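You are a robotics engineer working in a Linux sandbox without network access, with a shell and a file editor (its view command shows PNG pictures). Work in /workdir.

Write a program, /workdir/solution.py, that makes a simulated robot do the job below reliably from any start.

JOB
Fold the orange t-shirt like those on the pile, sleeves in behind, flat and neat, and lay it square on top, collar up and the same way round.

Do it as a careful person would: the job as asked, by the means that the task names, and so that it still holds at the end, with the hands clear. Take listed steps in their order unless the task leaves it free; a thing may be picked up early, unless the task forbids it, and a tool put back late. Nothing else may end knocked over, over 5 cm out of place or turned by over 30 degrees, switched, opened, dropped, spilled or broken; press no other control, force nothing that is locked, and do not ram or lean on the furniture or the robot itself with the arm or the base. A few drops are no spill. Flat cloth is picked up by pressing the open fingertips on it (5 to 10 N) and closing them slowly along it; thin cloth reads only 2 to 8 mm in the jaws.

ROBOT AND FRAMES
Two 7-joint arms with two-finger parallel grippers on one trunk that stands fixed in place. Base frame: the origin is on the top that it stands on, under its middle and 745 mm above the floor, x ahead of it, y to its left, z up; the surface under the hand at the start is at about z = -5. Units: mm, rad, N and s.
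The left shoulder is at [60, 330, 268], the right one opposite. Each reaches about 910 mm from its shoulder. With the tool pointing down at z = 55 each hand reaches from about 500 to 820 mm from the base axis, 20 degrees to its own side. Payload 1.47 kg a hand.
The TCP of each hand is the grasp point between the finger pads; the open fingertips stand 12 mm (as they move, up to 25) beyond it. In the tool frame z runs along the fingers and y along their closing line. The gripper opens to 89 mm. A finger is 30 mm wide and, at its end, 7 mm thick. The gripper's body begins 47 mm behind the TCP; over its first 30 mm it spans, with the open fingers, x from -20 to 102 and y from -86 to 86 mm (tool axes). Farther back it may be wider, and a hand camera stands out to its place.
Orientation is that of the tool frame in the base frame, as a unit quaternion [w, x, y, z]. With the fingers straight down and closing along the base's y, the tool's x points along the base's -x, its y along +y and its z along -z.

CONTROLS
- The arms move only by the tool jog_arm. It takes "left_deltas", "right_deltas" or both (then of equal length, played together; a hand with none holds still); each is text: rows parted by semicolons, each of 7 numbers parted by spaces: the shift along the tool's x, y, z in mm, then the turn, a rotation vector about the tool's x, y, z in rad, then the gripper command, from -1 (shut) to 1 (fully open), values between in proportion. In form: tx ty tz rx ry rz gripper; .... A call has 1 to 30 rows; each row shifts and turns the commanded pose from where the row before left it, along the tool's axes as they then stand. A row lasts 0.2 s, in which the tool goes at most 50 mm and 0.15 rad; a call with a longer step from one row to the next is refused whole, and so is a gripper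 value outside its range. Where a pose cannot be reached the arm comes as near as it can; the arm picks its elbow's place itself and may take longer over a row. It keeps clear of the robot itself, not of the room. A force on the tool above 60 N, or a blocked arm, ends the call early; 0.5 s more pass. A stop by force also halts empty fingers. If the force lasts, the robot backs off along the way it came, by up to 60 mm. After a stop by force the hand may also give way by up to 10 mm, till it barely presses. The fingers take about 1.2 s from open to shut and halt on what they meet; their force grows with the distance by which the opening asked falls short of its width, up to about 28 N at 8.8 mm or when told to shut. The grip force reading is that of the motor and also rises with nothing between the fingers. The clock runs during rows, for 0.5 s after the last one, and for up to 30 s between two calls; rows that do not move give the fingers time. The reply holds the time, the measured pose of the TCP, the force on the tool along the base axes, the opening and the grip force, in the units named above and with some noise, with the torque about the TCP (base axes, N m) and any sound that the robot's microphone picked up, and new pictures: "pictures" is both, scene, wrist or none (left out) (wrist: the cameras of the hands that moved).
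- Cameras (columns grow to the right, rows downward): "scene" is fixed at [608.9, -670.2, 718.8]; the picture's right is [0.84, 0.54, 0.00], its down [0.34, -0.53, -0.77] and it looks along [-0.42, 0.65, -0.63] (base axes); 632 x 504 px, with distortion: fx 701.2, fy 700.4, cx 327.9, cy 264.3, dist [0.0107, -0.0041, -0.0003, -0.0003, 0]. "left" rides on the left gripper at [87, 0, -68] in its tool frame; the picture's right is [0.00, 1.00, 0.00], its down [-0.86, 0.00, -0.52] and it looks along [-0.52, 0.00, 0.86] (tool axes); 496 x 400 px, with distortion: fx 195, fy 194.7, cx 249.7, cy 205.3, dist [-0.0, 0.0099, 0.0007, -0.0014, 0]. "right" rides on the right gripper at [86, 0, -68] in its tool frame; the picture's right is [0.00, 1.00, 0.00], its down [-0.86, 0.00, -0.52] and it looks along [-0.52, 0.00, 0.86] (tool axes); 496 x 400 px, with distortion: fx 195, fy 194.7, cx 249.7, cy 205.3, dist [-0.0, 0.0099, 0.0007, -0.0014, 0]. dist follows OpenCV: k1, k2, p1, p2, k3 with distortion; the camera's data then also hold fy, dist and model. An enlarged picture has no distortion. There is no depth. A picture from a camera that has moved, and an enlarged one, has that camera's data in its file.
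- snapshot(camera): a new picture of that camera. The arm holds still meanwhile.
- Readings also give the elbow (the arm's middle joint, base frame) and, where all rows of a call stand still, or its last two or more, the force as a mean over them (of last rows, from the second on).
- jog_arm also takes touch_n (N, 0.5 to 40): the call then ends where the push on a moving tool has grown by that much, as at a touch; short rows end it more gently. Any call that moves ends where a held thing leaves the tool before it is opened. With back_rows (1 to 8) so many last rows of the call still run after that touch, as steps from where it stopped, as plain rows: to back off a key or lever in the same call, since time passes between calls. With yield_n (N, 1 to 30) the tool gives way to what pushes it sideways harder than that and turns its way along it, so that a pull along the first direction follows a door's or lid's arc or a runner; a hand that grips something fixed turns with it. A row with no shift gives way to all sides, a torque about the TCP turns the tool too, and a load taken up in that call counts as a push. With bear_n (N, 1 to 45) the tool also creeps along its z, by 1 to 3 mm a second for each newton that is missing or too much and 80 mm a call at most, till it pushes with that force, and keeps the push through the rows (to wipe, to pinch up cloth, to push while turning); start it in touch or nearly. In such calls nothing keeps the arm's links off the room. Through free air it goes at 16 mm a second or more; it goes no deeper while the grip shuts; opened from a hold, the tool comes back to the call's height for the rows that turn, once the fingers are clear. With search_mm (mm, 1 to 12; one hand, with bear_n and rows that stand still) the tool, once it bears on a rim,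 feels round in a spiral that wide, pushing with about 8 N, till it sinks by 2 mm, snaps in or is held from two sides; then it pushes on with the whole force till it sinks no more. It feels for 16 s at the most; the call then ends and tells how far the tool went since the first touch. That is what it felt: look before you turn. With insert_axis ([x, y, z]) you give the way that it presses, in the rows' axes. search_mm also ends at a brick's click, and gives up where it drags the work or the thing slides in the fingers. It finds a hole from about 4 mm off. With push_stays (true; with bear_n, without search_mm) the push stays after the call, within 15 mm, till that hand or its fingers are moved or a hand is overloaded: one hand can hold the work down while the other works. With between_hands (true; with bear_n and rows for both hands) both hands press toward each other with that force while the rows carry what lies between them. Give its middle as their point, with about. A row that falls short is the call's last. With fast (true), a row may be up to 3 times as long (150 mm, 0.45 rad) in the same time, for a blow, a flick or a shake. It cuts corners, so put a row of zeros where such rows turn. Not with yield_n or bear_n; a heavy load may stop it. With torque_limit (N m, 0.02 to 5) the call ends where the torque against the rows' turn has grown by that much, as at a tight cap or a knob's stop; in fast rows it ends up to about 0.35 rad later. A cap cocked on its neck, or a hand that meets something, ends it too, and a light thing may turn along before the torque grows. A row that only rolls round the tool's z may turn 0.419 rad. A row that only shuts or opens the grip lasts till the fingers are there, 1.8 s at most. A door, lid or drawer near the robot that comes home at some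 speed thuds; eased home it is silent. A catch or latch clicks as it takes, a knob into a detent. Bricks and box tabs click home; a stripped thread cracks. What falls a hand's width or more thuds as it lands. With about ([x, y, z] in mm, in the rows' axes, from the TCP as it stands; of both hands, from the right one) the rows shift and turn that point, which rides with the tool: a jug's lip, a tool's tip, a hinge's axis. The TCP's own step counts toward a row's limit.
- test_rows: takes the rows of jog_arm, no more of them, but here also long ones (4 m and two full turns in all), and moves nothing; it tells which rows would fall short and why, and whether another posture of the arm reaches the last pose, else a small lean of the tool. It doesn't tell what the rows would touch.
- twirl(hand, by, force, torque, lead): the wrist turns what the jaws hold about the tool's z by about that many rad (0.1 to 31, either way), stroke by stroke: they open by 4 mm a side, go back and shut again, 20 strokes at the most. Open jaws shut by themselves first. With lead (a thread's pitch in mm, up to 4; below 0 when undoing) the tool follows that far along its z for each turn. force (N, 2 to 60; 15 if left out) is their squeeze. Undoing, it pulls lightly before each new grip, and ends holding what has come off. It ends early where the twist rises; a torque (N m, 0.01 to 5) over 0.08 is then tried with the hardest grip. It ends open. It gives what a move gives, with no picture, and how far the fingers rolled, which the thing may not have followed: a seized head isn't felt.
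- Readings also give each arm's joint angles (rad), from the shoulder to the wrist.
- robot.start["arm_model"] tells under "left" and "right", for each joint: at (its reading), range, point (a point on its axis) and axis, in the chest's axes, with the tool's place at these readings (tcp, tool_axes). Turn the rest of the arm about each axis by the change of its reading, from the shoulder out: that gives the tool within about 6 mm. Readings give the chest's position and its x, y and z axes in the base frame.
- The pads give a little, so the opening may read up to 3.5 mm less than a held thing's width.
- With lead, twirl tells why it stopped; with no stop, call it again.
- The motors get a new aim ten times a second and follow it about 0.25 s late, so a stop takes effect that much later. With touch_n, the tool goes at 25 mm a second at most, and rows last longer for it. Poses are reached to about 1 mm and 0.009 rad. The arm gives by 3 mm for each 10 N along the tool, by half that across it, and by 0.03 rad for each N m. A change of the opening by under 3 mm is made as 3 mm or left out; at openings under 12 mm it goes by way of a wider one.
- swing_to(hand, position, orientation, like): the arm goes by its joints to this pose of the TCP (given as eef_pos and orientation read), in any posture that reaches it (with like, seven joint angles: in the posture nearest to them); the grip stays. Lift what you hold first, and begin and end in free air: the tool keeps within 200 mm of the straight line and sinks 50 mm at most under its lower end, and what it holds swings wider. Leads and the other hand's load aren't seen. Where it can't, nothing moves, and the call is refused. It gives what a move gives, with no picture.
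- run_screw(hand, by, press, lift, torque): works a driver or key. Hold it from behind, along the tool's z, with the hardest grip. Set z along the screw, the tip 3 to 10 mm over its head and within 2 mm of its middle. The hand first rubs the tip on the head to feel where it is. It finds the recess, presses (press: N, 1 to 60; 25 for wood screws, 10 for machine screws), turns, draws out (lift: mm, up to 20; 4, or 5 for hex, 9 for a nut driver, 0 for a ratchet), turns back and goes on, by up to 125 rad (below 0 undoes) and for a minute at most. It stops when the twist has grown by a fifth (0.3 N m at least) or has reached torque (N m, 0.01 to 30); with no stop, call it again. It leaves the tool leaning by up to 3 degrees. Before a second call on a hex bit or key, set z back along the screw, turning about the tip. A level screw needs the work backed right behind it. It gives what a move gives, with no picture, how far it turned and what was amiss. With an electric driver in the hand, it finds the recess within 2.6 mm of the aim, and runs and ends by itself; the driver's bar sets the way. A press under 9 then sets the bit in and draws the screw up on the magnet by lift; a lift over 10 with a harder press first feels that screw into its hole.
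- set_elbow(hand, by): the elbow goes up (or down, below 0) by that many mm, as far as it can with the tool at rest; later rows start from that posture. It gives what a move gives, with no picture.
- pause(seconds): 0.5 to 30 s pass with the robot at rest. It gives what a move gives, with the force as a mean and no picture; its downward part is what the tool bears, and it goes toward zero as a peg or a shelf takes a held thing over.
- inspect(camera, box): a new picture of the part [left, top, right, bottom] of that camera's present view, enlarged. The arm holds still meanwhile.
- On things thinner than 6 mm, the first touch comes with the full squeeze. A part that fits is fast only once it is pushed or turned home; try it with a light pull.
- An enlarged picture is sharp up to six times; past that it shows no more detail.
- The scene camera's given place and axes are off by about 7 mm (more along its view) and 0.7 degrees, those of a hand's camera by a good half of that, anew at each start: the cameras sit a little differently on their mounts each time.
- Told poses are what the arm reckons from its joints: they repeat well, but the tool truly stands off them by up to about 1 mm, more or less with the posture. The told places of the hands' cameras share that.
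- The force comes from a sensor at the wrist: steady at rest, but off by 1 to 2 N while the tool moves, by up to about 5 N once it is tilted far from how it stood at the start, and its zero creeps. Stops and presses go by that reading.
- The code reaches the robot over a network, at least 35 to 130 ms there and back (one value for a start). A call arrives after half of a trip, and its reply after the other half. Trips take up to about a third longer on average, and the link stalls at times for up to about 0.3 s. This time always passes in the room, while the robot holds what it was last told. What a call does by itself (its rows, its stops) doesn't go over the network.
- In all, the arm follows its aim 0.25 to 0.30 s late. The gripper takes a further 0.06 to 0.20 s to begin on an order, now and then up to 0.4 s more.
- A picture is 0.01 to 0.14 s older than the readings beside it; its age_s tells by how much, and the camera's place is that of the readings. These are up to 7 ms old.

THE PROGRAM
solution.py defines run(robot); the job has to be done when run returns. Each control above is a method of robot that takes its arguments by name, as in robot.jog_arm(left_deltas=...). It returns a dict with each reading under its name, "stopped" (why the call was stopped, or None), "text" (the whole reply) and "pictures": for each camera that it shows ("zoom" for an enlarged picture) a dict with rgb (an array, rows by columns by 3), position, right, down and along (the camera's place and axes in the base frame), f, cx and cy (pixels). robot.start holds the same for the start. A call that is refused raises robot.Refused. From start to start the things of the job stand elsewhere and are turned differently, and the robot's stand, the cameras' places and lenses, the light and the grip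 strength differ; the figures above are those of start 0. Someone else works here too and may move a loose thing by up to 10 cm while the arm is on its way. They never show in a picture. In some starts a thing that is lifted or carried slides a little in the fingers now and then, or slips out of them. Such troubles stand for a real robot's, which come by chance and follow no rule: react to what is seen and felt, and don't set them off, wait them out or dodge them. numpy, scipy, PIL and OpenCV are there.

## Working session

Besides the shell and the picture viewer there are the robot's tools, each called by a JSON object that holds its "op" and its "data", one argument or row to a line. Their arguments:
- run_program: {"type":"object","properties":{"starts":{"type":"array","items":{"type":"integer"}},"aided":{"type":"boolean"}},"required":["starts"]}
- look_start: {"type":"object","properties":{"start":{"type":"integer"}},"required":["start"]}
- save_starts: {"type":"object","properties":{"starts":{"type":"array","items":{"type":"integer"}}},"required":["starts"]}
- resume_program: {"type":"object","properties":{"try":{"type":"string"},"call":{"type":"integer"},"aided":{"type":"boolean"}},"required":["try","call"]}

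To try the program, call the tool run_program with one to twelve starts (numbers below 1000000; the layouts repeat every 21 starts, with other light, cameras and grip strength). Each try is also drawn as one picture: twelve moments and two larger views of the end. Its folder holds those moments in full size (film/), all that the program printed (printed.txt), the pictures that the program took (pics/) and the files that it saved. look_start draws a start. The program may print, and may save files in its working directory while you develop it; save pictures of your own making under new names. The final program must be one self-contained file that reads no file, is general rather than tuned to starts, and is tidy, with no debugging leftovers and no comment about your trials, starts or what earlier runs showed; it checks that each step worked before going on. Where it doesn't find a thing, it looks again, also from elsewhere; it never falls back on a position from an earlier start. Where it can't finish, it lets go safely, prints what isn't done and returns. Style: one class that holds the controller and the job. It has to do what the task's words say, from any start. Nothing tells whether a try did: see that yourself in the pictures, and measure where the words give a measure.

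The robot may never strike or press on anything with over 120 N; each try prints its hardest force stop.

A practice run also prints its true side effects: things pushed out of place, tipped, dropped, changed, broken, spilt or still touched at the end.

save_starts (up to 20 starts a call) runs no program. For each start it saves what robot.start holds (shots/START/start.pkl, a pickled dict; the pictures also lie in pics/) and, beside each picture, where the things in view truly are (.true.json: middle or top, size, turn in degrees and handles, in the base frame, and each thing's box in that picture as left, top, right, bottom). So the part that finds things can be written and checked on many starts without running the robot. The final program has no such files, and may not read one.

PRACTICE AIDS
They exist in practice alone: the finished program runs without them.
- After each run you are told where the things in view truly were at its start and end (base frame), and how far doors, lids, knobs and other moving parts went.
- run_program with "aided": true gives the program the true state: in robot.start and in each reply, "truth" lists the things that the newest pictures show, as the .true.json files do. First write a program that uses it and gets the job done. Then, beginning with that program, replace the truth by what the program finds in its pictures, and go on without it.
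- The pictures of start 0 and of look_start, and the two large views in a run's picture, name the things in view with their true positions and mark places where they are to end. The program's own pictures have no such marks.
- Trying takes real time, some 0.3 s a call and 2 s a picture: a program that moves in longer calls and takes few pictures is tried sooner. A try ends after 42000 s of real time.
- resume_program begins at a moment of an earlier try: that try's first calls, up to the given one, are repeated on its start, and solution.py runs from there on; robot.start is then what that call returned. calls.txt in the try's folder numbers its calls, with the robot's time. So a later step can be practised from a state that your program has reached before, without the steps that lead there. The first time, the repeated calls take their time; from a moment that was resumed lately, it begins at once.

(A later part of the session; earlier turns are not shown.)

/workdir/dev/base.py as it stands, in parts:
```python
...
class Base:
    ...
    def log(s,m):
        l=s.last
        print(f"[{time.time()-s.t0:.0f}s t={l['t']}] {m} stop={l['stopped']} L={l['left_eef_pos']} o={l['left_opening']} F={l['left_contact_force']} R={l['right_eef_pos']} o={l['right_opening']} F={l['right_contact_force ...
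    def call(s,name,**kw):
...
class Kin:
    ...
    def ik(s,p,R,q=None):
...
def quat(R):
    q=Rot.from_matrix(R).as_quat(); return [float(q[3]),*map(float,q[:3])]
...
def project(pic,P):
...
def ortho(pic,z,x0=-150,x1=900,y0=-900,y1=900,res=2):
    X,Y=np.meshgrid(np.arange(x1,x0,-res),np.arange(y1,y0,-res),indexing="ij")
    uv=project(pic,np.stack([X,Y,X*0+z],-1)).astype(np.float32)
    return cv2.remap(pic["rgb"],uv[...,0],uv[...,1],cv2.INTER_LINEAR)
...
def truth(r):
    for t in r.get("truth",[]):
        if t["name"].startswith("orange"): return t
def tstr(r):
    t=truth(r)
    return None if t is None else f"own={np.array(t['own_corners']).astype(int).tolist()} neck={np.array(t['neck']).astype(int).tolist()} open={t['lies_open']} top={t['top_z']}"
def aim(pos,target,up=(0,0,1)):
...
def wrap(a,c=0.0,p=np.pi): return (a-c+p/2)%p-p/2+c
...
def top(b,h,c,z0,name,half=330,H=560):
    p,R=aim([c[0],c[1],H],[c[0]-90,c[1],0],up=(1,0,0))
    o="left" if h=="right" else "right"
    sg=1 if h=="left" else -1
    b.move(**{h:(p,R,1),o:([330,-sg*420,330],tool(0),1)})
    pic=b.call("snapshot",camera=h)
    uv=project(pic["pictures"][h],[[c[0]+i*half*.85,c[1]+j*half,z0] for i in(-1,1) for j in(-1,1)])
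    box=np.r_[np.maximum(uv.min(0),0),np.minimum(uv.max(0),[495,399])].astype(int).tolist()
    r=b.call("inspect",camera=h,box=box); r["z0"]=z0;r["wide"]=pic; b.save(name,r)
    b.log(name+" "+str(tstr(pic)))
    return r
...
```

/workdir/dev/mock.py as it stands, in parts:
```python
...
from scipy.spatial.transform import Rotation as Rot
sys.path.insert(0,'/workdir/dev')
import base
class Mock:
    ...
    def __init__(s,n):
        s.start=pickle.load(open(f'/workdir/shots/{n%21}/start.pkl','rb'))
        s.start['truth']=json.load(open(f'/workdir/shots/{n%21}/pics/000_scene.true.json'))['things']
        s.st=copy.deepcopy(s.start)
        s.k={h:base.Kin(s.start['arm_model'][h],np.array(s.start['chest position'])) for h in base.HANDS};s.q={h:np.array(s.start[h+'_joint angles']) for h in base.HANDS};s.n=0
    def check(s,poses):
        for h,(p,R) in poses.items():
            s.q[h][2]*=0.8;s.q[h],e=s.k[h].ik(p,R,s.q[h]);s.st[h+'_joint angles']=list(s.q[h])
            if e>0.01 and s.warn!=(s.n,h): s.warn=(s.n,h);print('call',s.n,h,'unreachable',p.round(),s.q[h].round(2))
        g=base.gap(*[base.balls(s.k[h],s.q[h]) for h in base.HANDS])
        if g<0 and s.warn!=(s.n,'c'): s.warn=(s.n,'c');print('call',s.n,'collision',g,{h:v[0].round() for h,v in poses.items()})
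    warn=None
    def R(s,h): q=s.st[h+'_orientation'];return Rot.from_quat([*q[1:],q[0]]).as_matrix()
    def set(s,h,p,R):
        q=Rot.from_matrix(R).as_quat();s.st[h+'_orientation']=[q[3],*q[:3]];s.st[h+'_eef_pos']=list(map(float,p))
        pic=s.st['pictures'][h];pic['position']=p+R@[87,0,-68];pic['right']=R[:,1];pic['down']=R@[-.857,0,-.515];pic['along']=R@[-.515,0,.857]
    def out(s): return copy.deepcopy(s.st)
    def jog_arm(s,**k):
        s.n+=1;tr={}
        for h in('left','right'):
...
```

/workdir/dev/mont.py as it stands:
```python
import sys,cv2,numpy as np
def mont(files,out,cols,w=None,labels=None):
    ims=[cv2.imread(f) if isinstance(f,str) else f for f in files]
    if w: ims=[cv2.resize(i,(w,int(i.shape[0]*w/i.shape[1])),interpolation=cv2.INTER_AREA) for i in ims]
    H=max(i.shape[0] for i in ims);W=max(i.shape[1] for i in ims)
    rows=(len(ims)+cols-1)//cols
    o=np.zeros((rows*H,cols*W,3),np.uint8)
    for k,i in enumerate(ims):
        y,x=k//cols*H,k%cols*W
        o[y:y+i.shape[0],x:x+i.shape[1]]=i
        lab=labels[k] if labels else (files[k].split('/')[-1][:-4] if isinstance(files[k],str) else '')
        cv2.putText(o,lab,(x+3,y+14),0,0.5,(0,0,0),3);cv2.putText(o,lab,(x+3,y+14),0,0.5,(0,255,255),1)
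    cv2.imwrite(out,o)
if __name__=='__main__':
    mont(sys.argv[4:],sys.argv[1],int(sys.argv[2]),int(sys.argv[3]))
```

```bash
cd /workdir; cat > dev/core.py <<'E'
import time, pickle, os
import numpy as np, cv2
from scipy.spatial.transform import Rotation
from base import Kin, balls, gap, project, ortho, truth, tstr, quat, wrap
HANDS=("left","right")
SIDE={"left":1,"right":-1}
OTHER={"left":"right","right":"left"}
def tilt_matrix(t):
    return cv2.Rodrigues(np.array([t[1],-t[0],0.0]))[0]
def tool(yaw,tilt=(0,0)):
    c,s=np.cos(yaw),np.sin(yaw)
    return tilt_matrix(tilt)@np.array([[c,s,0],[s,-c,0],[0,0,-1.]])
def unit(v): v=np.asarray(v,float); return v/max(np.linalg.norm(v),1e-9)
def ang(v): return float(np.arctan2(v[1],v[0]))
def dirv(a): return np.array([np.cos(a),np.sin(a)])
def W(p=None,z=None,yaw=None,tilt=None,grip=None):
    """waypoint as x y z yaw tiltx tilty opening; nan keeps"""
    w=np.full(7,np.nan)
    if p is not None: w[:len(p)]=p
    if z is not None: w[2]=z
    if yaw is not None: w[3]=yaw
    if tilt is not None: w[4:6]=tilt
    if grip is not None: w[6]=grip
    return w
class Abort(Exception): pass
class Core:
    def __init__(s,robot):
        s.r=robot; s.last=robot.start; s.t0=time.time(); s.out=open("log.txt","w")
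        st=robot.start if "arm_model" in robot.start else pickle.load(open('/workdir/shots/0/start.pkl','rb'))
        s.kin={h:Kin(st["arm_model"][h],np.array(st["chest position"])) for h in HANDS}
        s.state={h:s.read(h) for h in HANDS}
    def pose(s,h):
        q=s.last[h+"_orientation"]
        return np.array(s.last[h+"_eef_pos"],float),Rotation.from_quat([*q[1:],q[0]]).as_matrix()
    def radial(s,h,p): return unit(np.array(p[:2])-s.kin[h].pt[0][:2])
    def read(s,h):
        p,R=s.pose(h)
        tilt=unit(R[:2,2])*np.arccos(np.clip(-R[2,2],-1,1))
        yaw=ang((tilt_matrix(tilt).T@R)[:,0])
        yaw=wrap(yaw,ang(s.radial(h,p))+SIDE[h]*s.last[h+"_joint angles"][6],2*np.pi)
        o=s.last[h+"_opening"]
        return np.r_[p,yaw,tilt,o if o>30 else 0]
    def log(s,m):
        l=s.last; f=lambda v:" ".join(f"{x:.0f}" for x in v); g=lambda v:" ".join(f"{x:.1f}" for x in v)
        sh=[x[x.find("("):] for x in l["text"].split("\n") if "out of reach" in x]
        print(f"[{time.time()-s.t0:.0f}s t={l['t']}] {m} {(l['stopped'] or '').split(';')[0]} L={f(l['left_eef_pos'])} o={l['left_opening']} F={g(l['left_contact_force'])} R={f(l['right_eef_pos'])} o={l['right_opening']} F={g(l['right_contact_force'])} {sh or ''}",file=s.out,flush=True)
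    def call(s,name,**kw):
        r=getattr(s.r,name)(**kw)
        if "left_eef_pos" in r: s.last=r
        return r
    def save(s,name,r): pickle.dump(r,open(f"{name}.pkl","wb"))
    def orient(s,h,w):
        S=s.kin[h].pt[1]; u=s.radial(h,w)
        extra=np.linspace(-1.6,1.6,321)
        t=w[4:6]+extra[:,None]*u
        rot=Rotation.from_rotvec(np.c_[t[:,1],-t[:,0],0*extra])
        F=w[:3]+rot.apply([0,0,247.])-S
        out=np.c_[F[:,:2],0*extra]; out/=np.linalg.norm(out,axis=1)[:,None]
        Wr=F-76*rot.apply(out)
        d=np.linalg.norm(Wr,axis=1); r=np.einsum("ij,ij->i",Wr,out)
        bad=np.maximum(np.maximum(165-d,d-622),110-r).clip(0)
        return tool(w[3],t[np.argmin(np.abs(extra)+bad)])
    def rows(s,ways,step=48,turn=0.14,start=None):
        cur={h:(start or s.state)[h] for h in ways}; paths={h:[] for h in ways}
        prev={h:(s.pose(h) if start is None else (cur[h][:3],s.orient(h,cur[h]))) for h in ways}
        for k in range(len(next(iter(ways.values())))):
            nxt={h:np.where(np.isnan(ways[h][k]),cur[h],ways[h][k]) for h in ways}
            f=np.linspace(0,1,9)[1:]; cost=np.full(8,1e-6); knots={}
            for h in ways:
                ws=cur[h]+f[:,None]*(nxt[h]-cur[h])
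                P=np.vstack([prev[h][0],ws[:,:3]]); R=Rotation.from_matrix([prev[h][1]]+[s.orient(h,w) for w in ws])
                cost=np.maximum(cost,np.maximum(np.linalg.norm(np.diff(P,axis=0),axis=1)/step,(R[:-1].inv()*R[1:]).magnitude()/turn))
                knots[h]=P,R
            c=np.r_[0,np.cumsum(cost)]; at=np.linspace(0,c[-1],int(np.ceil(c[-1]))+1)[1:]
            from scipy.spatial.transform import Slerp
            for h,(P,R) in knots.items():
                for p,Q in zip(np.stack([np.interp(at,c,P[:,i]) for i in range(3)],1),Slerp(c,R)(at).as_matrix()): paths[h].append((p,Q,nxt[h][6]))
                prev[h]=paths[h][-1][:2]
            cur=nxt
        return paths,cur
    def move(s,step=48,turn=0.14,**kw):
        ways={h:kw.pop(h) for h in HANDS if h in kw}
        ways={h:(w if isinstance(w,list) else [w]) for h,w in ways.items()}
        paths,end=s.rows(ways,step,turn)
        n=len(next(iter(paths.values())))
        for a in range(0,n,30):
            args={}
            for h,path in paths.items():
                p,R=s.pose(h) if a==0 else path[a-1][:2]
                rows=[]
                for q,Q,g in path[a:a+30]:
                    rows.append(" ".join(f"{v:.4f}" for v in [*(R.T@(q-p)),*Rotation.from_matrix(R.T@Q).as_rotvec(),min(1,g/44.5-1)]))
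                    p,R=q,Q
                args[h+"_deltas"]=";".join(rows)
            r=s.call("jog_arm",**args,**kw)
            if "out of reach" in r["text"] or (r["stopped"] and "touch_n" not in kw):
                s.log("ABORT"); raise Abort
            if r["stopped"]: break
        for h in ways:
            s.state[h]=end[h].copy()
            if "touch_n" in kw or "bear_n" in kw: s.state[h][:3]=s.pose(h)[0]
        return r
    def swing(s,h,w):
        w=np.where(np.isnan(w),s.state[h],w); R=s.orient(h,w); q,e=s.kin[h].ik(w[:3],R)
        s.call("swing_to",hand=h,position=[float(v) for v in w[:3]],orientation=quat(R),like=[float(v) for v in q]); s.state[h]=w
    def pinch(s,spots,op=44,force=6,high=110,tag="pinch"):
        s.move(**{h:[W(p,s.z0+high,y,(0,0),op),W(z=s.z0+38)] for h,(p,y) in spots.items()})
        s.move(**{h:[W()]*3+[W(grip=0)] for h in spots},bear_n=force); s.log(tag)
    def top(s,h,c,name,half=320,park=True,H=470):
        o=OTHER[h]
        ways={h:W([c[0]-60,c[1]],H,0,(0.38,0),89)}
        if park: ways[o]=W([330,SIDE[o]*400,300],yaw=0,tilt=(0,0),grip=89)
        s.move(**ways)
        pic=s.call("snapshot",camera=h)
        uv=project(pic["pictures"][h],[[c[0]+i*half*.85,c[1]+j*half,s.z0] for i in(-1,1) for j in(-1,1)])
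        box=np.r_[np.maximum(uv.min(0),0),np.minimum(uv.max(0),[495,399])].astype(int).tolist()
        r=s.call("inspect",camera=h,box=box); r["z0"]=s.z0;r["wide"]=pic; s.save(name,r)
        s.log(name+" "+str(tstr(pic)))
        return pic
E
sed -i 's/if e>0.01 and s.warn!=(s.n,h)/if e>0.01 and s.cnt()and s.warn!=(s.n,h)/; s/if g<0 and s.warn/if g<0 and s.cnt() and s.warn/; s/^    warn=None/    warn=None;nw=0\n    def cnt(s): s.nw+=1;return s.nw<8/' dev/mock.py
python3 - <<'E'
s=open('/workdir/dev/mock.py').read()
s=s.replace("        s.st=copy.deepcopy(s.start)\n","        s.st=copy.deepcopy(s.start)\n        base.truth(s.st)['own_corners']=[[470,100,0],[400,140,0],[400,-100,290],[400,-200,0]] if n<21 else [[470,100,0],[400,140,0],[420,160,0],[400,-200,0]]\n")
open('/workdir/dev/mock.py','w').write(s)
E
cat > solution.py <<'E'
import sys,os
sys.path.insert(0,'/workdir/dev')
from core import *
def run(robot):
    try: go(Core(robot),robot)
    except Abort: pass
def go(b,robot):
    n=int(os.getcwd().split("start")[-1])
    k=[0,4,9,16,21,25,30,37,42,46,51,58].index(n); mode=k//4
    t=truth(robot.start); c=np.array(t["centre"]); b.z0=z0=t["own_corners"][3][2]-2
    g=np.array(t["corners"][2]); d=unit((c-g)[:2]); g[:2]+=d*18
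    yaw=wrap(ang(d))
    b.swing("left",W([380,300,330],yaw=-0.6,tilt=(0,0)))
    b.swing("right",W(g,130,yaw))
    b.pinch({"right":(g[:2],yaw)})
    if mode==0:
        u=b.radial("left",[400,-110])
        r=b.move(right=[W(z=200),W([400,-110,730],yaw=0.6)],left=[W(),W(np.array([400,-110])-u*150,330,ang(u),u*1.4,60)])
        r=b.call("snapshot",camera="left"); b.log("hang "+str(tstr(r)))
        p=np.array(truth(r)["own_corners"][2])+[0,0,6]
        r=b.move(left=[W(p-np.r_[u*90,-15]),W(p-np.r_[u*8,0])],pictures="wrist")
        r=b.move(left=W(grip=0),pictures="wrist"); b.log("second "+str(tstr(r)))
        r=b.move(left=W([520,170,430],yaw=-1.57,tilt=(0,-0.5)),right=W([520,-170,430],yaw=1.57,tilt=(0,0.5)),pictures="both"); b.log("spread "+str(tstr(r)))
    else:
        r=b.move(right=[W(z=200),W([400,60,520]),W([400,160,440]),W([400,-60,150]),W([400,-230,70])],left=[W(),W([400,430,330]),W(),W(),W()]); b.log("laid")
        r=b.top("left",[400,90],"laid",park=False,half=260,H=400)
        own=np.array(truth(r)["own_corners"])
        p=own[2 if mode==1 else 1][:2]; d=unit(b.pose("right")[0][:2]-p)
        b.pinch({"left":(p+d*12,wrap(ang(d),-1.0))})
        r=b.move(left=[W(z=150),W([520,170,430],yaw=-1.57,tilt=(0,-0.5))],right=[W(z=150),W([520,-170,430],yaw=1.57,tilt=(0,0.5))],pictures="both"); b.log("spread "+str(tstr(r)))
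    w=170; f0=r["right_contact_force"][1]-r["left_contact_force"][1]
    for i in range(7):
        w+=12
        r=b.move(left=W([520,w]),right=W([520,-w])); b.log(f"w{w}")
        if r["right_contact_force"][1]-r["left_contact_force"][1]-f0>2.5: break
    w-=5
    r=b.move(**{h:[W([620,SIDE[h]*w,380]),W([370,SIDE[h]*w,70]),W([250,SIDE[h]*w,36],tilt=(0,0))] for h in HANDS},pictures="both"); b.log("down "+str(tstr(r)))
    r=b.move(**{h:[W(grip=40),W([270,SIDE[h]*(w+20),150])] for h in HANDS})
    b.top("left",[400,0],"flat")
E
python3 dev/mock.py 0 21 42
```

```text
call 8 left unreachable [520. 170. 430.] [ 0.12  0.85  0.    0.22 -2.63 -1.61  1.92]
call 9 left unreachable [520. 182. 430.] [ 0.09  0.85  0.    0.22 -2.62 -1.61  1.9 ]
call 10 left unreachable [520. 194. 430.] [ 0.06  0.85  0.    0.22 -2.62 -1.61  1.88]
call 11 left unreachable [520. 206. 430.] [ 0.04  0.85  0.    0.22 -2.62 -1.61  1.86]
call 12 left unreachable [520. 218. 430.] [ 0.01  0.85  0.    0.22 -2.62 -1.61  1.84]
call 13 left unreachable [520. 230. 430.] [-0.01  0.85  0.    0.22 -2.61 -1.61  1.81]
call 14 left unreachable [520. 242. 430.] [-0.04  0.85  0.    0.22 -2.61 -1.61  1.79]
0 ok 23.8
21 ok 31.5
42 ok 31.5
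```

```bash
cd /workdir; sed -i 's/tilt=(0,-0.5)/tilt=(0,0)/g; s/tilt=(0,0.5)/tilt=(0,0)/g' solution.py; sed -i 's/r=b.move(left=W(\[520,170,430\],yaw=-1.57,tilt=(0,0)),right=W(\[520,-170,430\],yaw=1.57,tilt=(0,0)),/r=b.move(left=[W(z=330,tilt=(0,0)),W([520,170,430],yaw=-1.57)],right=[W(z=660),W([520,-170,430],yaw=1.57)],/' solution.py; python3 dev/mock.py 0 21 42
```

```text
0 ok 25.4
21 ok 30.9
42 ok 30.9
```

{"op": "run_program", "data": {
  "starts": [0,4,9,16,21,25,30,37,42,46,51,58],
  "aided": true
}}

```text
start 0: the program ran to its end; ended at 34 s after 17 calls; force stops 0; side effects: none; picture: runs/010_start0/film.png
truly, at the start (base frame, mm): orange t-shirt middle [255.0, -180.0, 21.0], its own corners (two of the hem, then the upper outer ends) [[271.0, -169.0, -3.0], [204.0, -164.0, -3.0], [162.0, -161.0, 1.0], [353.0, -169.0, -4.0]], the middle of its top edge [161.0, -114.0, -3.0], 24% lying open; folded blue t-shirt middle [241.0, -515.0, 27.0], turned -67.0 degrees; folded green t-shirt middle [249.0, -501.0, 5.0], turned -70.0 degrees
truly, at the end (base frame, mm): orange t-shirt middle [324.0, -65.0, 1.0], its own corners (two of the hem, then the upper outer ends) [[500.0, -243.0, 6.0], [541.0, 60.0, 7.0], [230.0, 196.0, -2.0], [252.0, -227.0, 20.0]], the middle of its top edge [305.0, -45.0, 1.0], 73% lying open; folded blue t-shirt middle [241.0, -515.0, 27.0], turned -67.0 degrees; folded green t-shirt middle [249.0, -501.0, 5.0], turned -70.0 degrees

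start 4: the program ran to its end; ended at 37 s after 17 calls; force stops 0; side effects: none; picture: runs/010_start4/film.png
truly, at the start (base frame, mm): orange t-shirt middle [266.0, -110.0, 18.0], its own corners (two of the hem, then the upper outer ends) [[285.0, -113.0, -7.0], [241.0, -63.0, -7.0], [212.0, -32.0, -3.0], [345.0, -170.0, -7.0]], the middle of its top edge [244.0, 3.0, -6.0], 24% lying open; folded blue t-shirt middle [256.0, -481.0, 23.0], turned -92.0 degrees; folded green t-shirt middle [267.0, -477.0, 2.0], turned -95.0 degrees
truly, at the end (base frame, mm): orange t-shirt middle [314.0, -70.0, -2.0], its own corners (two of the hem, then the upper outer ends) [[486.0, -249.0, 0.0], [531.0, 51.0, 5.0], [225.0, 193.0, 3.0], [239.0, -250.0, 11.0]], the middle of its top edge [307.0, -52.0, -2.0], 73% lying open; folded blue t-shirt middle [256.0, -481.0, 23.0], turned -92.0 degrees; folded green t-shirt middle [267.0, -477.0, 2.0], turned -95.0 degrees

start 9: the program ran to its end; ended at 38 s after 17 calls; force stops 0; side effects: none; picture: runs/010_start9/film.png
truly, at the start (base frame, mm): orange t-shirt middle [240.0, -14.0, 24.0], its own corners (two of the hem, then the upper outer ends) [[258.0, -7.0, 0.0], [195.0, 14.0, 0.0], [154.0, 26.0, 4.0], [339.0, -25.0, 0.0]], the middle of its top edge [164.0, 72.0, 0.0], 24% lying open; folded blue t-shirt middle [277.0, -471.0, 30.0], turned -102.0 degrees; folded green t-shirt middle [287.0, -474.0, 9.0], turned -105.0 degrees
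truly, at the end (base frame, mm): orange t-shirt middle [323.0, -70.0, 4.0], its own corners (two of the hem, then the upper outer ends) [[498.0, -248.0, 4.0], [536.0, 56.0, 10.0], [241.0, 190.0, 17.0], [256.0, -240.0, 16.0]], the middle of its top edge [316.0, -55.0, 5.0], 71% lying open; folded blue t-shirt middle [277.0, -471.0, 30.0], turned -102.0 degrees; folded green t-shirt middle [287.0, -474.0, 9.0], turned -105.0 degrees

start 16: the program ran to its end; ended at 37 s after 17 calls; force stops 0; side effects: none; picture: runs/010_start16/film.png
truly, at the start (base frame, mm): orange t-shirt middle [177.0, -138.0, 20.0], its own corners (two of the hem, then the upper outer ends) [[194.0, -145.0, -5.0], [162.0, -86.0, -4.0], [141.0, -50.0, 0.0], [241.0, -213.0, -5.0]], the middle of its top edge [180.0, -23.0, -4.0], 24% lying open; folded blue t-shirt middle [62.0, -570.0, 25.0], turned -103.0 degrees; folded green t-shirt middle [72.0, -572.0, 4.0], turned -106.0 degrees
truly, at the end (base frame, mm): orange t-shirt middle [322.0, -68.0, 0.0], its own corners (two of the hem, then the upper outer ends) [[498.0, -244.0, 2.0], [536.0, 60.0, 7.0], [229.0, 193.0, 4.0], [236.0, -232.0, 15.0]], the middle of its top edge [313.0, -48.0, 0.0], 72% lying open; folded blue t-shirt middle [62.0, -570.0, 25.0], turned -103.0 degrees; folded green t-shirt middle [72.0, -572.0, 4.0], turned -106.0 degrees

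start 21: the program ran to its end; ended at 40 s after 19 calls; force stops 0; side effects: none; picture: runs/010_start21/film.png
truly, at the start (base frame, mm): orange t-shirt middle [255.0, -180.0, 21.0], its own corners (two of the hem, then the upper outer ends) [[271.0, -169.0, -3.0], [204.0, -164.0, -3.0], [162.0, -161.0, 1.0], [353.0, -169.0, -4.0]], the middle of its top edge [161.0, -114.0, -3.0], 24% lying open; folded blue t-shirt middle [241.0, -515.0, 27.0], turned -67.0 degrees; folded green t-shirt middle [249.0, -501.0, 5.0], turned -70.0 degrees
truly, at the end (base frame, mm): orange t-shirt middle [311.0, -65.0, 1.0], its own corners (two of the hem, then the upper outer ends) [[488.0, -246.0, 8.0], [527.0, 49.0, 6.0], [232.0, 194.0, 7.0], [247.0, -235.0, 15.0]], the middle of its top edge [298.0, -40.0, 1.0], 73% lying open; folded blue t-shirt middle [241.0, -515.0, 27.0], turned -67.0 degrees; folded green t-shirt middle [249.0, -501.0, 5.0], turned -70.0 degrees

start 25: the program ran to its end; ended at 46 s after 19 calls; force stops 0; side effects: none; picture: runs/010_start25/film.png
truly, at the start (base frame, mm): orange t-shirt middle [266.0, -110.0, 18.0], its own corners (two of the hem, then the upper outer ends) [[285.0, -113.0, -7.0], [241.0, -63.0, -7.0], [212.0, -32.0, -3.0], [345.0, -170.0, -7.0]], the middle of its top edge [244.0, 3.0, -6.0], 24% lying open; folded blue t-shirt middle [256.0, -481.0, 23.0], turned -92.0 degrees; folded green t-shirt middle [267.0, -477.0, 2.0], turned -95.0 degrees
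truly, at the end (base frame, mm): orange t-shirt middle [316.0, -65.0, -2.0], its own corners (two of the hem, then the upper outer ends) [[489.0, -247.0, 2.0], [535.0, 49.0, -1.0], [233.0, 197.0, 1.0], [251.0, -238.0, 6.0]], the middle of its top edge [300.0, -37.0, -2.0], 73% lying open; folded blue t-shirt middle [256.0, -481.0, 23.0], turned -92.0 degrees; folded green t-shirt middle [267.0, -477.0, 2.0], turned -95.0 degrees

start 30: the program ran to its end; ended at 41 s after 19 calls; force stops 0; side effects: none; picture: runs/010_start30/film.png
truly, at the start (base frame, mm): orange t-shirt middle [240.0, -14.0, 24.0], its own corners (two of the hem, then the upper outer ends) [[258.0, -7.0, 0.0], [195.0, 14.0, 0.0], [154.0, 26.0, 4.0], [339.0, -25.0, 0.0]], the middle of its top edge [164.0, 72.0, 0.0], 24% lying open; folded blue t-shirt middle [277.0, -471.0, 30.0], turned -102.0 degrees; folded green t-shirt middle [287.0, -474.0, 9.0], turned -105.0 degrees
truly, at the end (base frame, mm): orange t-shirt middle [316.0, -65.0, 4.0], its own corners (two of the hem, then the upper outer ends) [[485.0, -252.0, 10.0], [533.0, 40.0, 10.0], [244.0, 200.0, 10.0], [243.0, -248.0, 15.0]], the middle of its top edge [307.0, -40.0, 5.0], 73% lying open; folded blue t-shirt middle [277.0, -471.0, 30.0], turned -102.0 degrees; folded green t-shirt middle [287.0, -474.0, 9.0], turned -105.0 degrees

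start 37: the program ran to its end; ended at 43 s after 19 calls; force stops 0; side effects: none; picture: runs/010_start37/film.png
truly, at the start (base frame, mm): orange t-shirt middle [177.0, -138.0, 20.0], its own corners (two of the hem, then the upper outer ends) [[194.0, -145.0, -5.0], [162.0, -86.0, -4.0], [141.0, -50.0, 0.0], [241.0, -213.0, -5.0]], the middle of its top edge [180.0, -23.0, -4.0], 24% lying open
truly, at the end (base frame, mm): orange t-shirt middle [309.0, -58.0, 0.0], its own corners (two of the hem, then the upper outer ends) [[485.0, -225.0, -2.0], [517.0, 74.0, 3.0], [235.0, 201.0, 14.0], [235.0, -241.0, 10.0]], the middle of its top edge [315.0, -43.0, 0.0], 70% lying open; folded blue t-shirt middle [62.0, -570.0, 25.0], turned -103.0 degrees; folded green t-shirt middle [72.0, -572.0, 4.0], turned -106.0 degrees

start 42: the program ran to its end; ended at 39 s after 18 calls; force stops 0; side effects: none; picture: runs/010_start42/film.png
truly, at the start (base frame, mm): orange t-shirt middle [255.0, -180.0, 21.0], its own corners (two of the hem, then the upper outer ends) [[271.0, -169.0, -3.0], [204.0, -164.0, -3.0], [162.0, -161.0, 1.0], [353.0, -169.0, -4.0]], the middle of its top edge [161.0, -114.0, -3.0], 24% lying open; folded blue t-shirt middle [241.0, -515.0, 27.0], turned -67.0 degrees; folded green t-shirt middle [249.0, -501.0, 5.0], turned -70.0 degrees
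truly, at the end (base frame, mm): orange t-shirt middle [292.0, 138.0, 12.0], its own corners (two of the hem, then the upper outer ends) [[336.0, -71.0, 4.0], [464.0, 161.0, -3.0], [259.0, 210.0, -4.0], [190.0, 214.0, 10.0]], the middle of its top edge [332.0, 112.0, 8.0], 43% lying open; folded blue t-shirt middle [241.0, -515.0, 27.0], turned -67.0 degrees; folded green t-shirt middle [249.0, -501.0, 5.0], turned -70.0 degrees

start 46: the program ran to its end; ended at 41 s after 17 calls; force stops 0; side effects: none; picture: runs/010_start46/film.png
truly, at the start (base frame, mm): orange t-shirt middle [266.0, -110.0, 18.0], its own corners (two of the hem, then the upper outer ends) [[285.0, -113.0, -7.0], [241.0, -63.0, -7.0], [212.0, -32.0, -3.0], [345.0, -170.0, -7.0]], the middle of its top edge [244.0, 3.0, -6.0], 24% lying open; folded blue t-shirt middle [256.0, -481.0, 23.0], turned -92.0 degrees; folded green t-shirt middle [267.0, -477.0, 2.0], turned -95.0 degrees
truly, at the end (base frame, mm): orange t-shirt middle [262.0, 45.0, 4.0], its own corners (two of the hem, then the upper outer ends) [[419.0, -12.0, -6.0], [258.0, 225.0, -4.0], [270.0, 262.0, -1.0], [219.0, -192.0, 5.0]], the middle of its top edge [307.0, 39.0, -2.0], 38% lying open; folded blue t-shirt middle [256.0, -481.0, 23.0], turned -92.0 degrees; folded green t-shirt middle [267.0, -477.0, 2.0], turned -95.0 degrees

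start 51: the program ran to its end; ended at 32 s after 12 calls; force stops 0; side effects: wh tee is still touched; picture: runs/010_start51/film.png
truly, at the start (base frame, mm): orange t-shirt middle [240.0, -14.0, 24.0], its own corners (two of the hem, then the upper outer ends) [[258.0, -7.0, 0.0], [195.0, 14.0, 0.0], [154.0, 26.0, 4.0], [339.0, -25.0, 0.0]], the middle of its top edge [164.0, 72.0, 0.0], 24% lying open; folded blue t-shirt middle [277.0, -471.0, 30.0], turned -102.0 degrees; folded green t-shirt middle [287.0, -474.0, 9.0], turned -105.0 degrees
truly, at the end (base frame, mm): orange t-shirt middle [534.0, -255.0, 206.0], its own corners (two of the hem, then the upper outer ends) [[550.0, -198.0, 143.0], [611.0, -353.0, 12.0], [491.0, -246.0, 0.0], [519.0, -213.0, 396.0]], the middle of its top edge [548.0, -189.0, 205.0], 15% lying open

start 58: the program ran to its end; ended at 41 s after 17 calls; force stops 0; side effects: none; picture: runs/010_start58/film.png
truly, at the start (base frame, mm): orange t-shirt middle [177.0, -138.0, 20.0], its own corners (two of the hem, then the upper outer ends) [[194.0, -145.0, -5.0], [162.0, -86.0, -4.0], [141.0, -50.0, 0.0], [241.0, -213.0, -5.0]], the middle of its top edge [180.0, -23.0, -4.0], 24% lying open; folded blue t-shirt middle [62.0, -570.0, 25.0], turned -103.0 degrees; folded green t-shirt middle [72.0, -572.0, 4.0], turned -106.0 degrees
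truly, at the end (base frame, mm): orange t-shirt middle [291.0, -31.0, 4.0], its own corners (two of the hem, then the upper outer ends) [[396.0, -18.0, 4.0], [259.0, 162.0, 16.0], [437.0, 129.0, 5.0], [247.0, -226.0, 11.0]], the middle of its top edge [392.0, -128.0, -4.0], 48% lying open; folded blue t-shirt middle [62.0, -570.0, 25.0], turned -103.0 degrees; folded green t-shirt middle [72.0, -572.0, 4.0], turned -106.0 degrees
```

```bash
cd /workdir; R=$(ls -d runs/* | tail -1 | cut -c1-8); for s in 0 4 9 16 21 25 30 37 42 46 51 58; do echo "== $s"; grep -E "ABORT" ${R}_start$s/log.txt | cut -c1-250;  grep -E " w[0-9]" ${R}_start$s/log.txt | tail -1; done
python3 dev/mont.py dev/m.png 4 440 $(for s in 0 4 9 16 21 25 30 37 42 46 51 58; do ls ${R}_start$s/pics/*zoom.png | tail -1; done) $(for s in 21 25 30 37 42 46 51 58; do ls ${R}_start$s/pics/*zoom.png | head -1; done)
```

```text
== 0
[503s t=25.9] w206  L=520 205 430 o=2.3 F=0.0 -2.1 -0.3 R=520 -206 430 o=4.0 F=0.6 1.9 -0.2 
== 4
[490s t=27.6] w206  L=520 206 429 o=2.3 F=-0.6 -1.8 -0.5 R=520 -205 431 o=4.0 F=0.0 1.8 -0.2 
== 9
[537s t=29.1] w206  L=520 205 430 o=2.4 F=-0.2 -1.8 -0.1 R=520 -206 430 o=3.6 F=0.1 2.1 -0.1 
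== 16
[580s t=28.2] w206  L=520 206 430 o=2.5 F=-0.4 -1.3 -0.3 R=520 -206 430 o=4.3 F=0.1 1.9 -0.4 
== 21
[598s t=31.1] w206  L=520 206 430 o=4.0 F=0.0 -2.4 -0.2 R=520 -206 430 o=4.0 F=-0.1 2.4 -0.1 
== 25
[790s t=37.5] w206  L=520 206 429 o=3.9 F=-0.2 -2.0 -0.7 R=520 -205 430 o=3.9 F=0.1 2.3 -0.3 
== 30
[648s t=32.0] w206  L=519 206 431 o=2.4 F=0.1 -2.0 0.0 R=520 -205 429 o=4.0 F=0.2 2.4 -0.2 
== 37
[734s t=35.0] w206  L=520 206 430 o=4.4 F=0.0 -2.7 -0.3 R=520 -205 430 o=4.0 F=0.1 2.8 -0.3 
== 42
[728s t=30.8] w194  L=519 188 431 o=2.4 F=-0.9 -27.1 0.6 R=519 -189 430 o=4.0 F=1.5 26.8 -1.1 
== 46
[692s t=32.6] w182  L=519 177 431 o=6.5 F=-0.5 -9.7 -0.1 R=519 -178 430 o=3.6 F=1.0 9.4 -0.7 
== 51
[698s t=32.4] ABORT stopped in row 1 (left hand): the held thing left the tool L=523 194 429 o=0.0 F=0.2 -0.3 -0.4 R=522 -195 430 o=4.6 F=0.3 -0.3 -0.7 
== 58
[710s t=32.8] w182  L=520 180 430 o=4.0 F=-0.5 -4.1 -0.5 R=520 -180 429 o=4.0 F=0.1 4.0 -0.2 
```

View /workdir/dev/m.png

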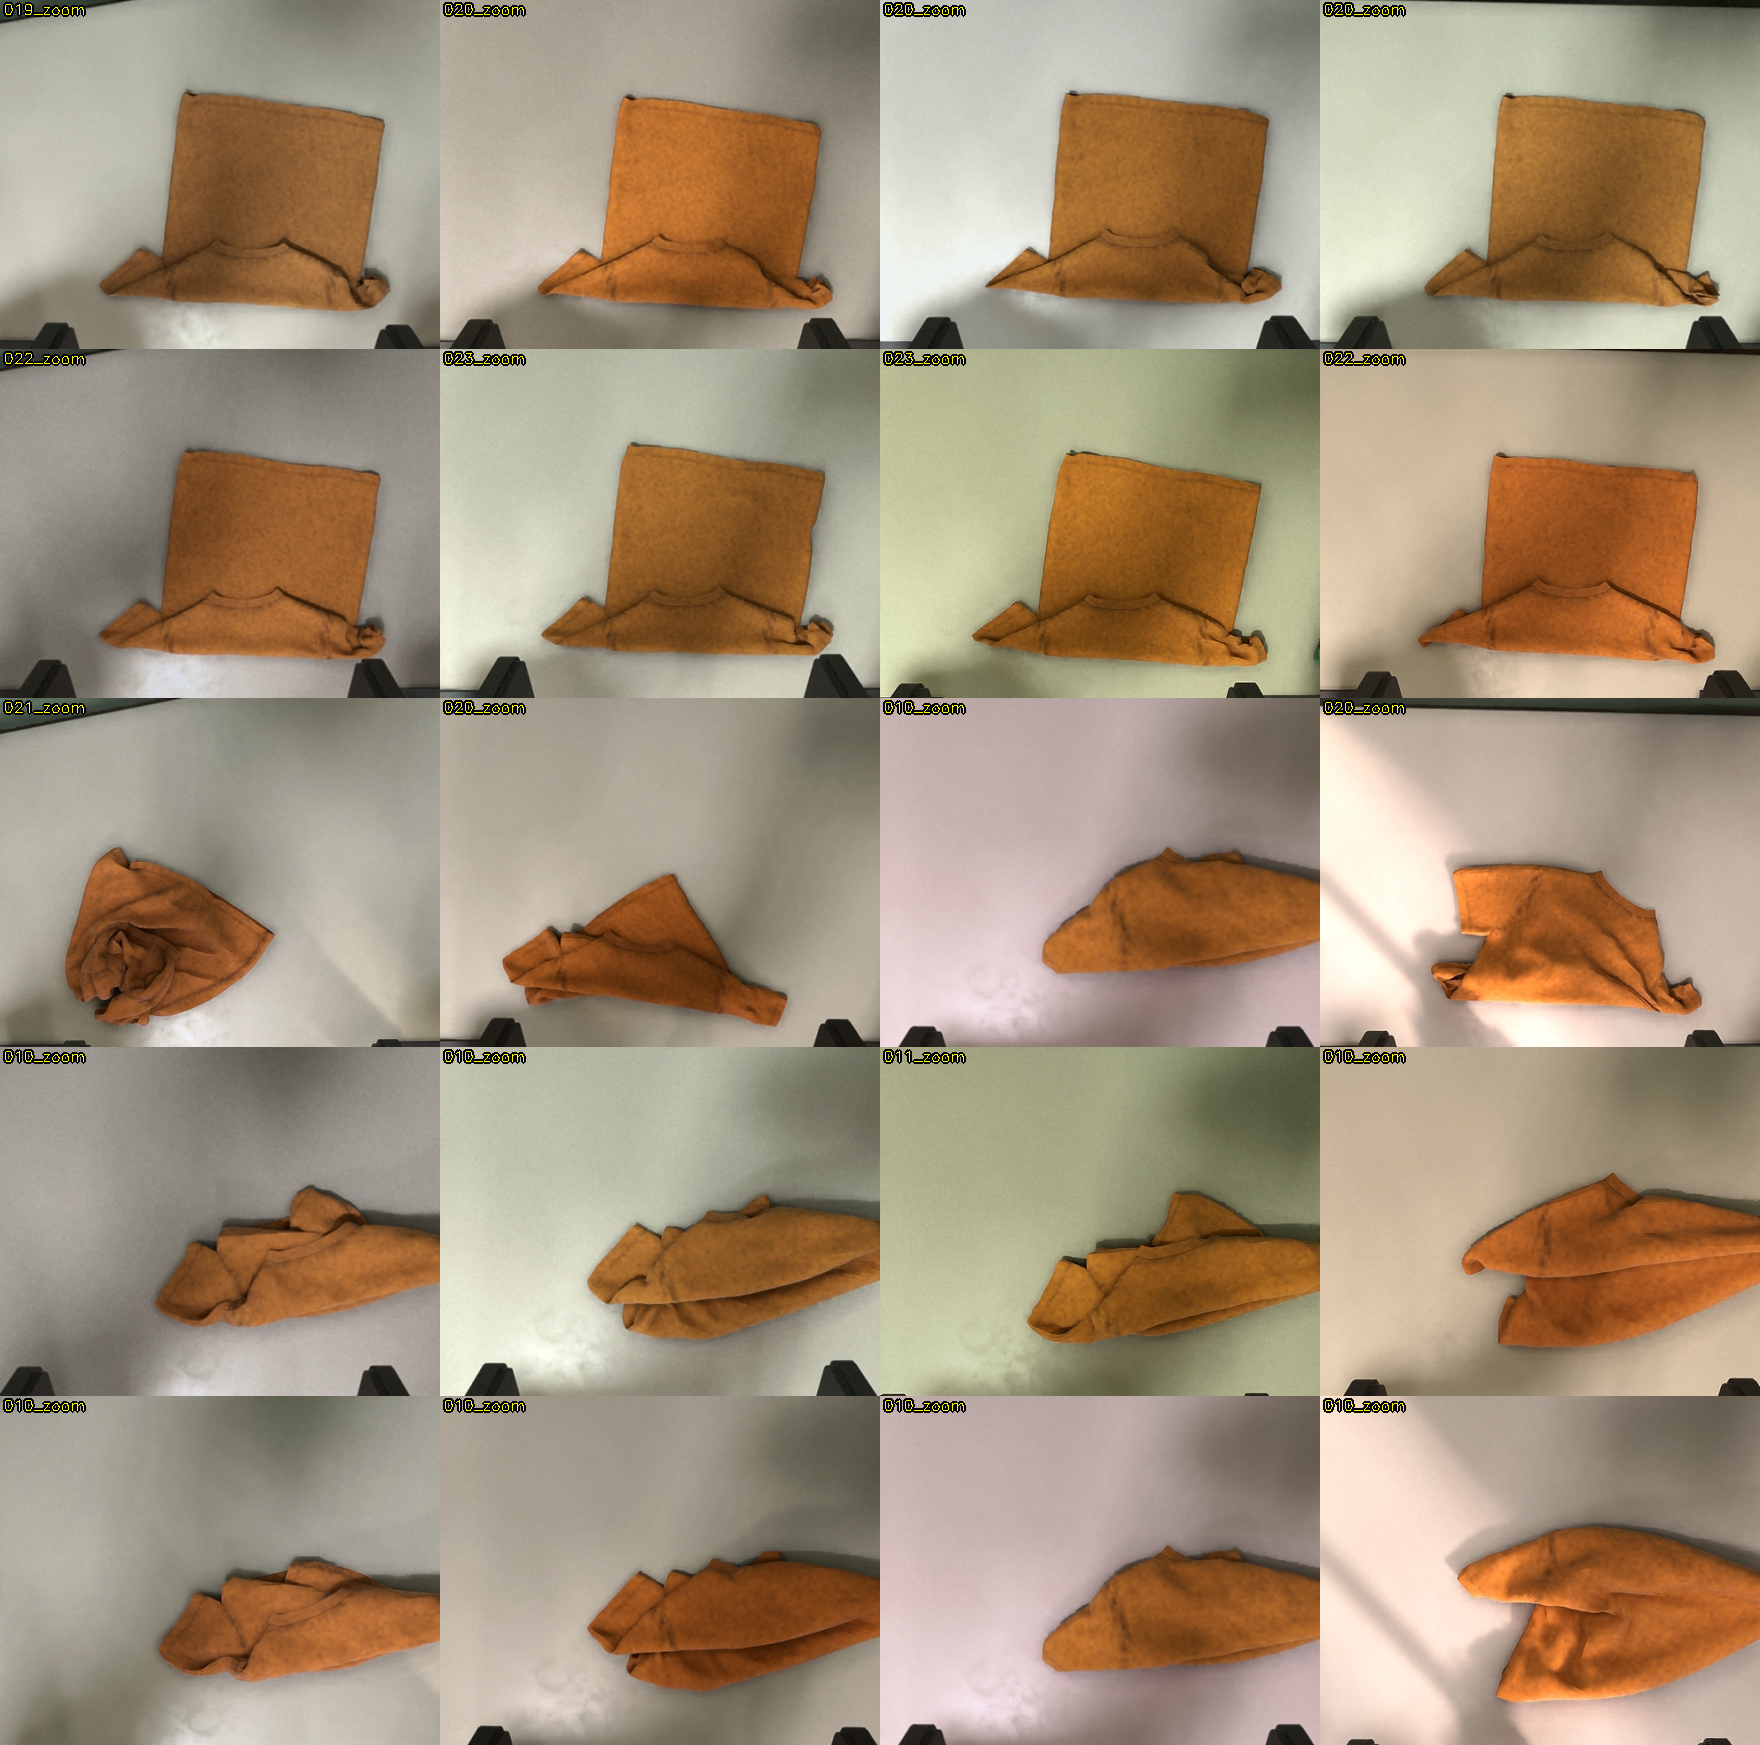

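```bash
cd /workdir; cat > dev/view.py <<'E'
import sys,glob;sys.path.insert(0,'/workdir/dev')
from base import *
from mont import mont
def orth(f,x0=130,x1=680,y0=-340,y1=300,res=0.8,dz=5,grid=True):
    r=pickle.load(open(f,'rb')); pic=r['pictures']['zoom']
    im=ortho(pic,r['z0']+dz,x0,x1,y0,y1,res)[...,::-1].copy()
    if grid:
        for x in range(-200,900,50):
            for y in range(-900,900,50):
                if x0<x<x1 and y0<y<y1: cv2.circle(im,(int((y1-y)/res),int((x1-x)/res)),2 if x%100==0 and y%100==0 else 1,(255,0,0),-1)
    return im
E
python3 - <<'E'
import sys;sys.path.insert(0,'/workdir/dev')
from view import *
mont([orth(f'runs/010_start{s}/flat.pkl') for s in (25,58)],'dev/m.png',2,labels=['25','58'])
E
```

```text
(no output)
```

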